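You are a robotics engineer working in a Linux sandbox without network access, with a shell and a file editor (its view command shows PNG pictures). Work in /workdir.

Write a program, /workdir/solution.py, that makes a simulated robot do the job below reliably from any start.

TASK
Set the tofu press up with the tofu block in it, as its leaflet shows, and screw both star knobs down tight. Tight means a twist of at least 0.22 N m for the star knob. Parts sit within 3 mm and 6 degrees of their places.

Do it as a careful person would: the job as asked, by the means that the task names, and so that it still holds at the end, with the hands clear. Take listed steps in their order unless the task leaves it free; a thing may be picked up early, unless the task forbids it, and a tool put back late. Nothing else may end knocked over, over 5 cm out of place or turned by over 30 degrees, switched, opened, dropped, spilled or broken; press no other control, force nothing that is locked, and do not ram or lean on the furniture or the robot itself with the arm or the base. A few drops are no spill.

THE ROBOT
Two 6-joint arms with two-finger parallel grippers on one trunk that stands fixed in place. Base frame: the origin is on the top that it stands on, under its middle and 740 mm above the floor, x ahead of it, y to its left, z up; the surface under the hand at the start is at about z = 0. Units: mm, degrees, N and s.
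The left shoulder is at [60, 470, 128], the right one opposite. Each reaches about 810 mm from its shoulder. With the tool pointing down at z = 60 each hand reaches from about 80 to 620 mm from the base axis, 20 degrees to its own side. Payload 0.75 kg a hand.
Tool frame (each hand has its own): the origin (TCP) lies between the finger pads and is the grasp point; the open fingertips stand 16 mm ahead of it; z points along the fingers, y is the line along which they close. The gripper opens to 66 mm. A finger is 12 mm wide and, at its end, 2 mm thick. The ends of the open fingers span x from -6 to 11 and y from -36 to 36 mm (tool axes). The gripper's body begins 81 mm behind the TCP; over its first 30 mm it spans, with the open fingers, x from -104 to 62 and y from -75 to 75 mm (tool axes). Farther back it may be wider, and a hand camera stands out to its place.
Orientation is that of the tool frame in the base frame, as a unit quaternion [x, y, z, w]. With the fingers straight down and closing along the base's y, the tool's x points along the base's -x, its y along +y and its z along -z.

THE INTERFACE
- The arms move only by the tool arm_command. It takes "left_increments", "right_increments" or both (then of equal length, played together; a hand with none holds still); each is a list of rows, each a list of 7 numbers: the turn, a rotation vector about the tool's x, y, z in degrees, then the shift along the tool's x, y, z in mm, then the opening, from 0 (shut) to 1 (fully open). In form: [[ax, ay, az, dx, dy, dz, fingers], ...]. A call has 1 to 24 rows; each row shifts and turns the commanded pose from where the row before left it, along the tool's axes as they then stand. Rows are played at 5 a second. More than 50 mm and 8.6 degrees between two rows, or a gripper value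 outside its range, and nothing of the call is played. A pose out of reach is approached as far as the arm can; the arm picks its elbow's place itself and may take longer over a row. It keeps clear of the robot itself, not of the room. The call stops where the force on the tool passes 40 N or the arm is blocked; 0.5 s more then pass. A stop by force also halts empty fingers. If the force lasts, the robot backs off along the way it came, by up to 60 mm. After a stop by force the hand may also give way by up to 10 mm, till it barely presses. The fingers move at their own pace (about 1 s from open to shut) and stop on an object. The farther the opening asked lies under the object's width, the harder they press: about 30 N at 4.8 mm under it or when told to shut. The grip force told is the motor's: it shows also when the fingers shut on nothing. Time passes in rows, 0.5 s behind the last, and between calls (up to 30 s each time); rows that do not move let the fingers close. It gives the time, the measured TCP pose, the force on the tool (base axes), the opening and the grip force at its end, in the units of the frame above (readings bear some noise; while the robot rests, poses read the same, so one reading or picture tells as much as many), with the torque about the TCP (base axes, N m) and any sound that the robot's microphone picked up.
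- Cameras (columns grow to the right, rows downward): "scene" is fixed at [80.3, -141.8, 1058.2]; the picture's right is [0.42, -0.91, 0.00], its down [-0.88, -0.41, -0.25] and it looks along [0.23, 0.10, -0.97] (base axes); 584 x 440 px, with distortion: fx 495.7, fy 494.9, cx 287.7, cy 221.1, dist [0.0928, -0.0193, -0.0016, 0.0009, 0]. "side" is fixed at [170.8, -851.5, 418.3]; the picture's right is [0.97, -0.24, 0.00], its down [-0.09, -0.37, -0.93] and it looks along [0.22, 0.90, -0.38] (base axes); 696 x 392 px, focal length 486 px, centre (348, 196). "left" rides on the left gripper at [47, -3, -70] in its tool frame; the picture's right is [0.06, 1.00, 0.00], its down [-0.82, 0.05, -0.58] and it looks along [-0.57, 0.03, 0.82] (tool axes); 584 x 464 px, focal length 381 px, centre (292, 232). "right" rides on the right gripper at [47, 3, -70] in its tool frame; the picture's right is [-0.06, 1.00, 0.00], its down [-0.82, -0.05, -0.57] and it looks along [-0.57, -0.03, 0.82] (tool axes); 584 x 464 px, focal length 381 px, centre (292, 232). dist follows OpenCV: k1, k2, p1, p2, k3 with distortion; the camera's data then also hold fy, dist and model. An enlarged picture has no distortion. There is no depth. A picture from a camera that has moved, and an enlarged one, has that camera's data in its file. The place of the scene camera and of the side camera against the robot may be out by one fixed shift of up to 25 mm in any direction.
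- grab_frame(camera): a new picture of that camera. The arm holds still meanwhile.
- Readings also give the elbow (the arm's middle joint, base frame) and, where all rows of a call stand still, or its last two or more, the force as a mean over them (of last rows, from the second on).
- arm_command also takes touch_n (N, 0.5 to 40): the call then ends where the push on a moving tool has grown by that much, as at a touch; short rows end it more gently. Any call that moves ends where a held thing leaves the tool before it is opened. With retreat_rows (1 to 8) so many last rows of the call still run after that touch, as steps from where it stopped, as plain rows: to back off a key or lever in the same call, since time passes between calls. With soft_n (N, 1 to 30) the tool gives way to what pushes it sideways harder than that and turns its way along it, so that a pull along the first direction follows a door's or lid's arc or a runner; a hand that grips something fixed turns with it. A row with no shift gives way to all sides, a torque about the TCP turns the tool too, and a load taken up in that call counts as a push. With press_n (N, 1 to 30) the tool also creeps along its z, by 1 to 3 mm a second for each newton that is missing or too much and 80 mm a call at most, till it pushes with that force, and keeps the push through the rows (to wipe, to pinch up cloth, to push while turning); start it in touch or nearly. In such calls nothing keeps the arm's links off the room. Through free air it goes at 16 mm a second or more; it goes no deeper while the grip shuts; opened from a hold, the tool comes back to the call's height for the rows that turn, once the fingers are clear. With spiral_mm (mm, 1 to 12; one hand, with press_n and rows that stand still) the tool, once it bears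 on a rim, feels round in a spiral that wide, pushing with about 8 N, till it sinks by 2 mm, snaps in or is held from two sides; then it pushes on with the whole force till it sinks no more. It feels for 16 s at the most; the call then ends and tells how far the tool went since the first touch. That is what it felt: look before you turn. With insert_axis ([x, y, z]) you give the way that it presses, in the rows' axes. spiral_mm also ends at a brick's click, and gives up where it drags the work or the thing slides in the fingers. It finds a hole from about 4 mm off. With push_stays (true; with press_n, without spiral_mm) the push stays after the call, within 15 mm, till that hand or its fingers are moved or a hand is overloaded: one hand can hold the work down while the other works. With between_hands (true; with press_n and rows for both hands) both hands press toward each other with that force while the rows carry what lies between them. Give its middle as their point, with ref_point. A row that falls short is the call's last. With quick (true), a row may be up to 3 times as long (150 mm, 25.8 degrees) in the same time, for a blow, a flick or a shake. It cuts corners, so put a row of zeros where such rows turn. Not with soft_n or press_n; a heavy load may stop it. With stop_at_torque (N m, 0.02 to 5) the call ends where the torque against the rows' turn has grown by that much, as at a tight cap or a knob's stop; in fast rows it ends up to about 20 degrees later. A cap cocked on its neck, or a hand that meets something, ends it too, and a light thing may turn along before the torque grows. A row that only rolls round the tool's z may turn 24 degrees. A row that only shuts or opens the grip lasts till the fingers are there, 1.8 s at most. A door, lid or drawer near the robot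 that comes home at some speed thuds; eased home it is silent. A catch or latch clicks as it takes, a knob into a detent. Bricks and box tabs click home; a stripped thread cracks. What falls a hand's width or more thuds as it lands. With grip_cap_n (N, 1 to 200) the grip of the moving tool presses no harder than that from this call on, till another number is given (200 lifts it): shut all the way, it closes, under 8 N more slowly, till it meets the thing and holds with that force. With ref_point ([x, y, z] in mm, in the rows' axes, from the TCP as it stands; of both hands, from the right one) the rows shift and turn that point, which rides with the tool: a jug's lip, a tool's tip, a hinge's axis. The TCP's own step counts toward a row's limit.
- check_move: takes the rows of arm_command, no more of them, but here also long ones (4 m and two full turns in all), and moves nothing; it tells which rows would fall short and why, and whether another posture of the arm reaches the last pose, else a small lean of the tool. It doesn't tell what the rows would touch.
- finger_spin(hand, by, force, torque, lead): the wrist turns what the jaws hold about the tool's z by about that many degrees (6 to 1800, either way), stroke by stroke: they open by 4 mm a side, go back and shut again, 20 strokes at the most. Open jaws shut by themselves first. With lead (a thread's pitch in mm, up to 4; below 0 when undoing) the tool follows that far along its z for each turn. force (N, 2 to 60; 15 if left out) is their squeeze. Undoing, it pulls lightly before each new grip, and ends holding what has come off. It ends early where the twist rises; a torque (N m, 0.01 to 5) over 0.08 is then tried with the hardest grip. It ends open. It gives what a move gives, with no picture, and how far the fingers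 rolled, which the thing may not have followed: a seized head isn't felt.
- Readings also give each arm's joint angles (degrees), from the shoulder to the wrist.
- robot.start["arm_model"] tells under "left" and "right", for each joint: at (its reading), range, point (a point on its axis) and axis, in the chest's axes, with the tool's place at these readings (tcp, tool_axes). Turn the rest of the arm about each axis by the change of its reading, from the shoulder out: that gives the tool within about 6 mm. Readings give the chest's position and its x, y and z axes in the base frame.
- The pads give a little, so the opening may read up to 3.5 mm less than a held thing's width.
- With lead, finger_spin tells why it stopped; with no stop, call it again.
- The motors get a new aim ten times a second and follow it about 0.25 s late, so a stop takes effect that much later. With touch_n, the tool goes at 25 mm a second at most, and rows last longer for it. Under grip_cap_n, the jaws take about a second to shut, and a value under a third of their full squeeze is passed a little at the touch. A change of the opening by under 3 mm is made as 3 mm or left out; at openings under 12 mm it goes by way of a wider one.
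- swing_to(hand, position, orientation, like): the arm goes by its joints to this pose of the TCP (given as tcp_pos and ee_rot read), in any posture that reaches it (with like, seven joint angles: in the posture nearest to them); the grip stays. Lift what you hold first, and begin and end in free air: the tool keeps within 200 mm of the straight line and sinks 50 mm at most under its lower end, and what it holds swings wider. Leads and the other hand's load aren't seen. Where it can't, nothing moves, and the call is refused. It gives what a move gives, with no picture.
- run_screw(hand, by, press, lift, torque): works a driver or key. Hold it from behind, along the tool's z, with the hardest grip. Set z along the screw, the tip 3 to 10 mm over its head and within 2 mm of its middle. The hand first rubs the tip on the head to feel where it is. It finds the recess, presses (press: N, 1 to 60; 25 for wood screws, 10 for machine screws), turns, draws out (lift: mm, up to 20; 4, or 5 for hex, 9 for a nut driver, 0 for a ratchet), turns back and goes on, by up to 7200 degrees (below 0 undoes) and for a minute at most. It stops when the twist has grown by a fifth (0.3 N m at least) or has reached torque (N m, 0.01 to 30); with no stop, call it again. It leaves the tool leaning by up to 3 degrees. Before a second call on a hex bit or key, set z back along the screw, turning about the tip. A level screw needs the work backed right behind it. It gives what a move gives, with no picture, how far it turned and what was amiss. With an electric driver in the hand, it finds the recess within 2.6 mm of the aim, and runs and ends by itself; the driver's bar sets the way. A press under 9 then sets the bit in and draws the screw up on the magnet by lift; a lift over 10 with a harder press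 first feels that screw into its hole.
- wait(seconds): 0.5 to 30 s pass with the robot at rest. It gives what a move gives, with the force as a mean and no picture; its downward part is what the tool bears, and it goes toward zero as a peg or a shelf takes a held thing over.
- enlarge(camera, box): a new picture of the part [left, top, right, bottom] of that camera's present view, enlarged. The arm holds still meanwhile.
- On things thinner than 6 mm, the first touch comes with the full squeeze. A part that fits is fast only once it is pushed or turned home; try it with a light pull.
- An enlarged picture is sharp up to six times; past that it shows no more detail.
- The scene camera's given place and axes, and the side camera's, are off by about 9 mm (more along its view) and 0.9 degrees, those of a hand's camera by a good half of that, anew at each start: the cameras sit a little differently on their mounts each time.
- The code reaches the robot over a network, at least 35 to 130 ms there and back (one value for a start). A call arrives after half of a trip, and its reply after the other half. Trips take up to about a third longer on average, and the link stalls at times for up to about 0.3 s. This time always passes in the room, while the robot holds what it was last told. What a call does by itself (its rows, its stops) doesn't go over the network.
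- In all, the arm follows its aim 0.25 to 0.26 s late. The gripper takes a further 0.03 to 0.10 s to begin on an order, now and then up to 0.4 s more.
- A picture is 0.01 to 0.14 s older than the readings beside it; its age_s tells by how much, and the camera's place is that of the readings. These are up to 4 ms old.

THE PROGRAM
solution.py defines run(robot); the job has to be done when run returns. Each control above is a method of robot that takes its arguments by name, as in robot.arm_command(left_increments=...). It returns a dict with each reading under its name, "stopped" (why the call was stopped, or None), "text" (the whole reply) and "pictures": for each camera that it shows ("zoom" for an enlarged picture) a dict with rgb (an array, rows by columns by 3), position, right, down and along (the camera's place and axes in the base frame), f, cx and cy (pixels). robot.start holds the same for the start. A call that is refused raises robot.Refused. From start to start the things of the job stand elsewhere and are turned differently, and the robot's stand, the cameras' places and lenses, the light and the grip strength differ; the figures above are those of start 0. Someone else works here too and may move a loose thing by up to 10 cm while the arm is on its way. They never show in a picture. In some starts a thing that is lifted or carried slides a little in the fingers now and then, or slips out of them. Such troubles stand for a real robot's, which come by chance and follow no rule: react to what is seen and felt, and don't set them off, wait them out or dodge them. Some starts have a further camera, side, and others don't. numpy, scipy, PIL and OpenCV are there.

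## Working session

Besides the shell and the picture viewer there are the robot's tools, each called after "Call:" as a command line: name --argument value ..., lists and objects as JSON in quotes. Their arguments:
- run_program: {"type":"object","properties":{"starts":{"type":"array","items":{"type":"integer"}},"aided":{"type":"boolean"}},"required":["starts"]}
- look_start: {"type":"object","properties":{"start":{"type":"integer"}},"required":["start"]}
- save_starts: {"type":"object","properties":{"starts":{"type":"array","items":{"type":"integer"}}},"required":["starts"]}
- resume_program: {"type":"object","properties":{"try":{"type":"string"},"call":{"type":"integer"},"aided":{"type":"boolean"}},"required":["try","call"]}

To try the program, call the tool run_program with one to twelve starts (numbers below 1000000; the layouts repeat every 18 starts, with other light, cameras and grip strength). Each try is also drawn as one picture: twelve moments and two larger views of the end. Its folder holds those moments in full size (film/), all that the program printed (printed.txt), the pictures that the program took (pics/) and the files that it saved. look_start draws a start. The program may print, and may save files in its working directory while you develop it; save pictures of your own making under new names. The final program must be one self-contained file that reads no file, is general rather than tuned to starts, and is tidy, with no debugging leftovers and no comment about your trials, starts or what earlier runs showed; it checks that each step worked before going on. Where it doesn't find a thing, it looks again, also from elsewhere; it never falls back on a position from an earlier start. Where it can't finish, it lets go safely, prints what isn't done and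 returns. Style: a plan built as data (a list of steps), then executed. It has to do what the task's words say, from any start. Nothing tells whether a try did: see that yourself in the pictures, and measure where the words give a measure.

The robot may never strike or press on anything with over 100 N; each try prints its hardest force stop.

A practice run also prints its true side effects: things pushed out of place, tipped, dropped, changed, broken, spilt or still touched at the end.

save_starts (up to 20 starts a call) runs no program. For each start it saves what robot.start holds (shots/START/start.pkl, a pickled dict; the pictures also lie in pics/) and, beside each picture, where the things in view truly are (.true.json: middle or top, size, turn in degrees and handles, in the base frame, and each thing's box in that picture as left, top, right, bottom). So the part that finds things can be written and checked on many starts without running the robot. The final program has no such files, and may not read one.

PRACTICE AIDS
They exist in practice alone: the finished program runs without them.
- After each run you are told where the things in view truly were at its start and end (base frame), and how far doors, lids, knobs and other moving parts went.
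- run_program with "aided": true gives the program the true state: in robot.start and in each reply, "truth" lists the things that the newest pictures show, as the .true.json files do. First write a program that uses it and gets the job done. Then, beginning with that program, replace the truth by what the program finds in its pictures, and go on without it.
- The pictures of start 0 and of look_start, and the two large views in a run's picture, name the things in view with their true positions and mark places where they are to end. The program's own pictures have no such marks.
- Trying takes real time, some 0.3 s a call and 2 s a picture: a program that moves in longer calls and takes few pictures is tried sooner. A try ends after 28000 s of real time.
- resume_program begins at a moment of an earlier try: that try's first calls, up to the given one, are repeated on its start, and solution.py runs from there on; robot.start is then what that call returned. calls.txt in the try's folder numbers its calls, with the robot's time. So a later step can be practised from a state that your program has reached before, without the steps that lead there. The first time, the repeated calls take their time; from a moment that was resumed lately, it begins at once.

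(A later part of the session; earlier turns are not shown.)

View /workdir/runs/087_start155/film.png

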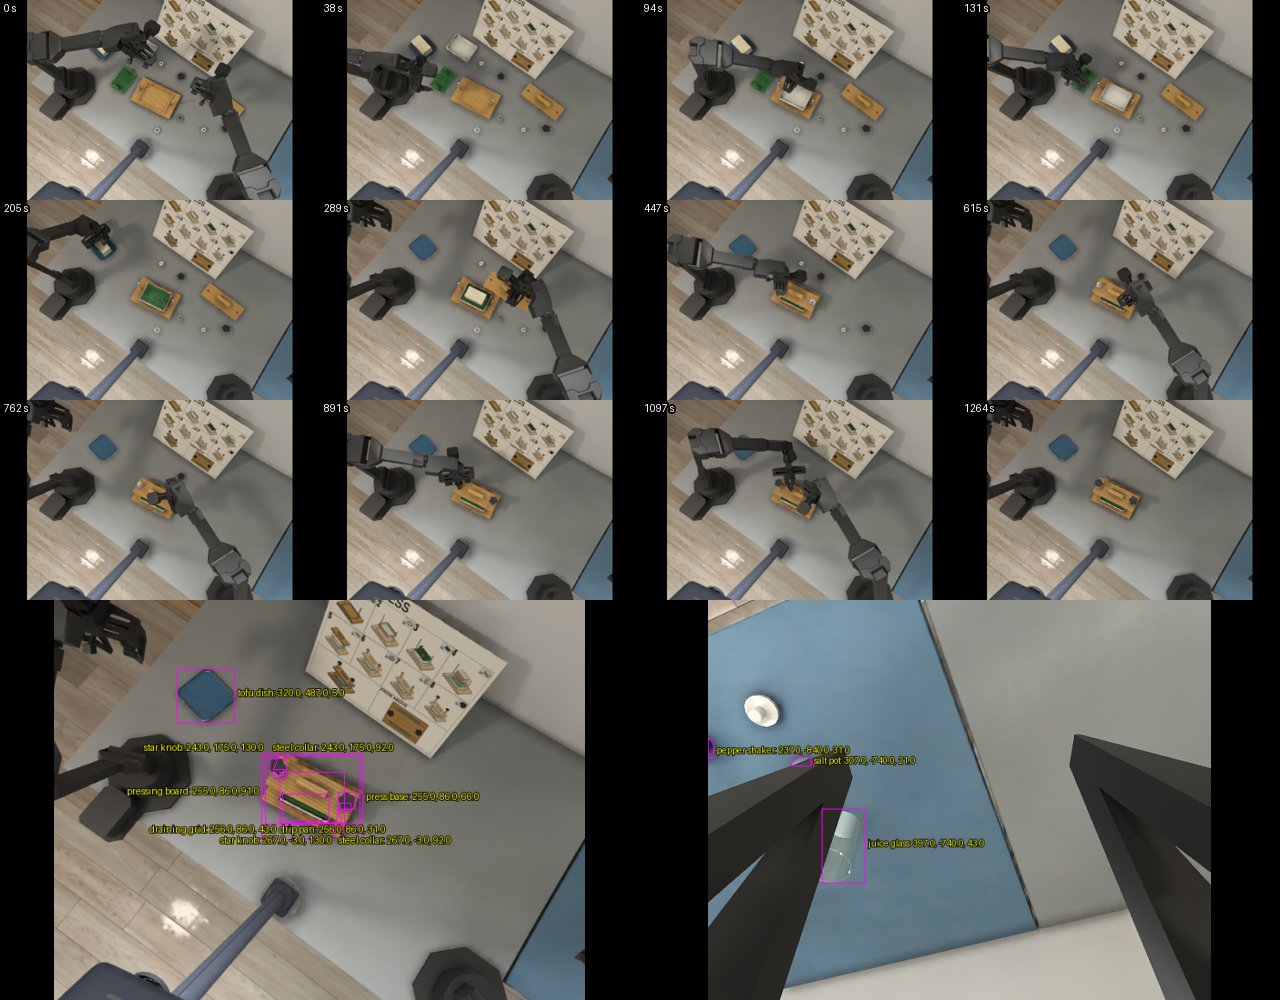

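View /workdir/runs/087_start156/film.png

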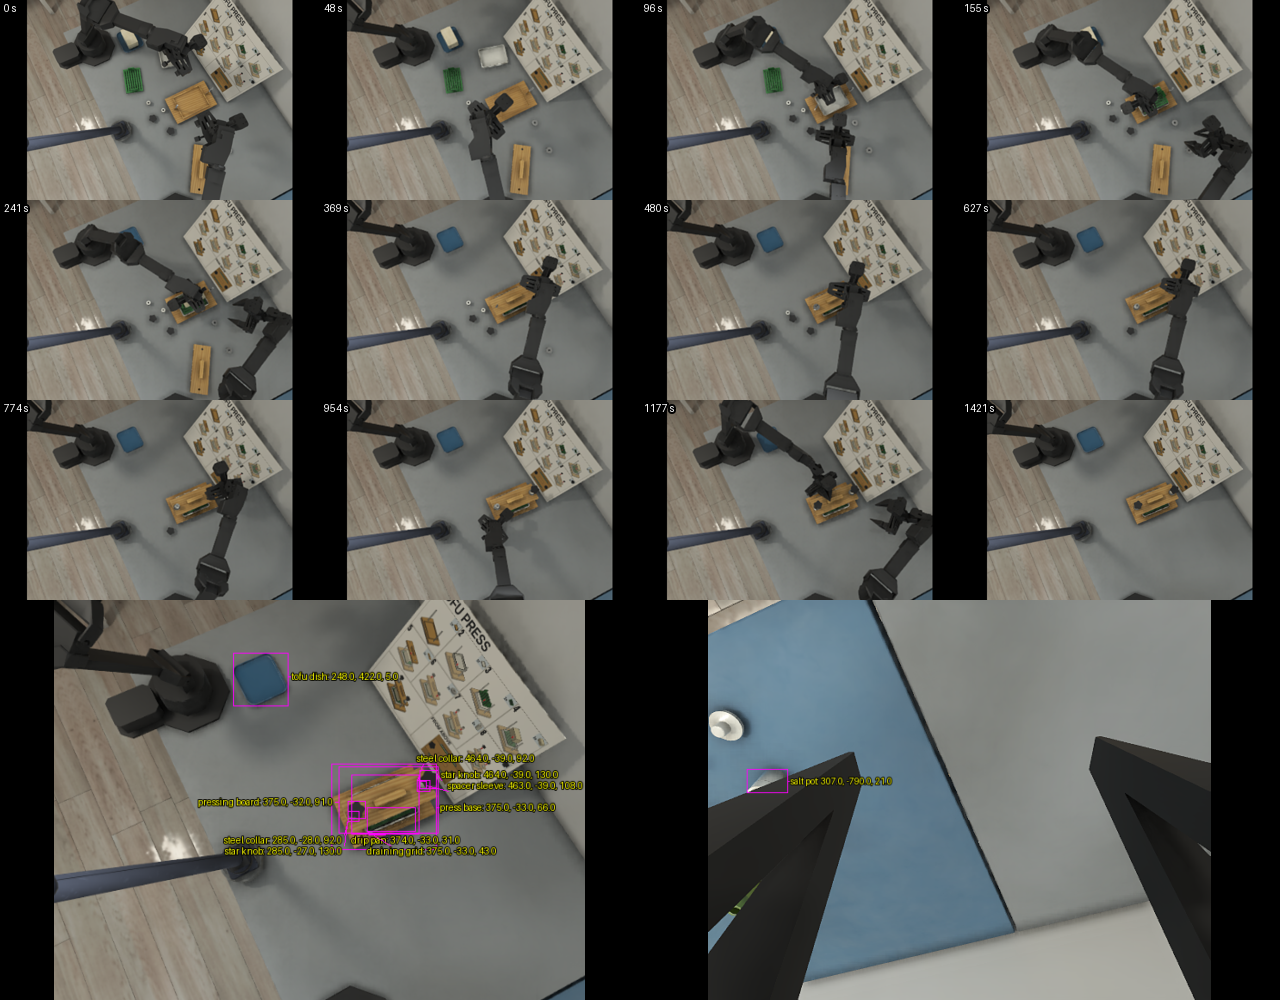

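View /workdir/runs/087_start157/film.png

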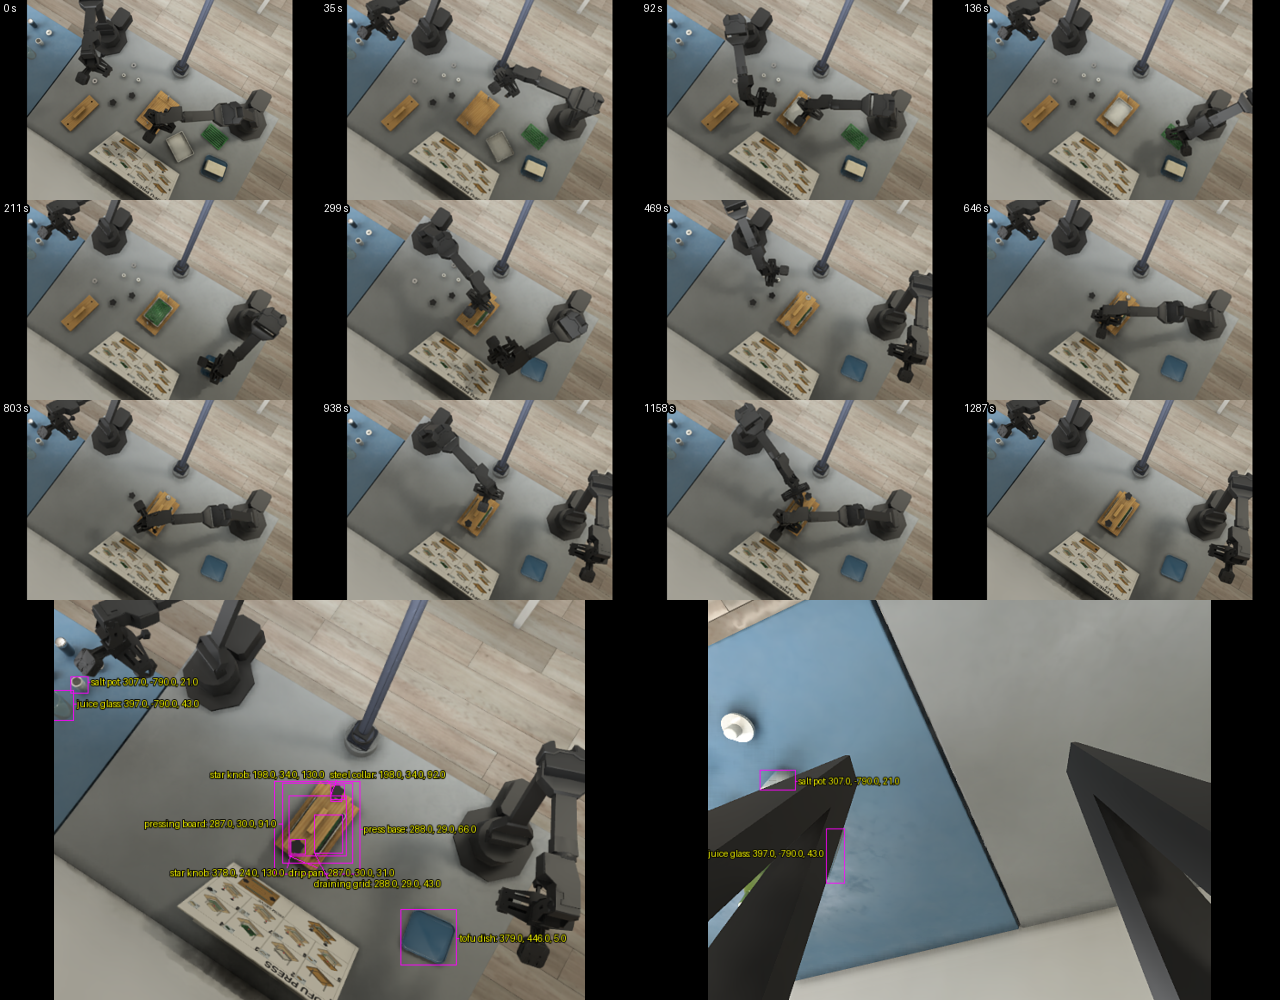

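View /workdir/runs/087_start158/film.png

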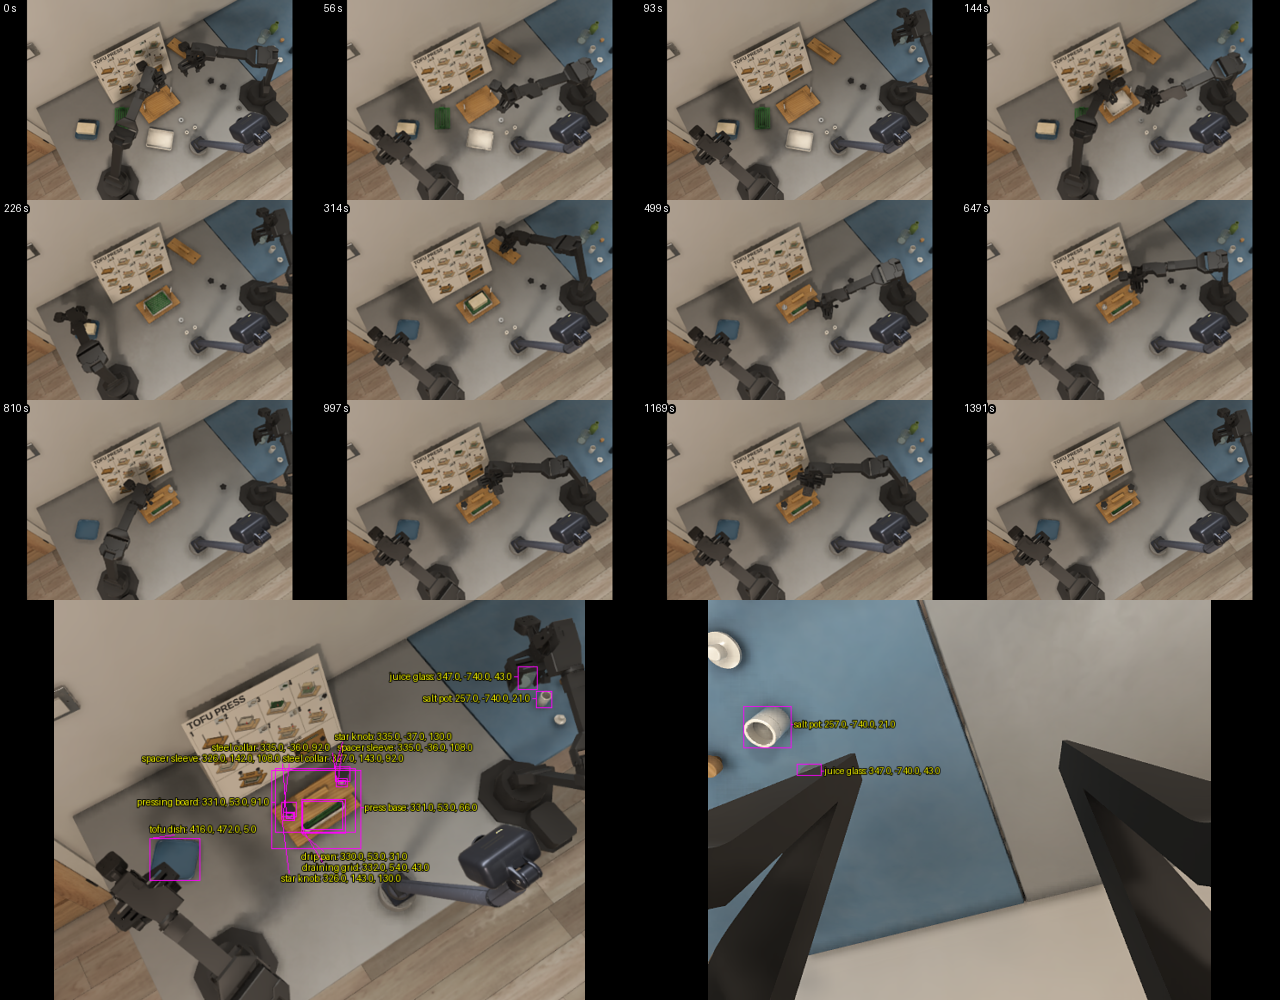

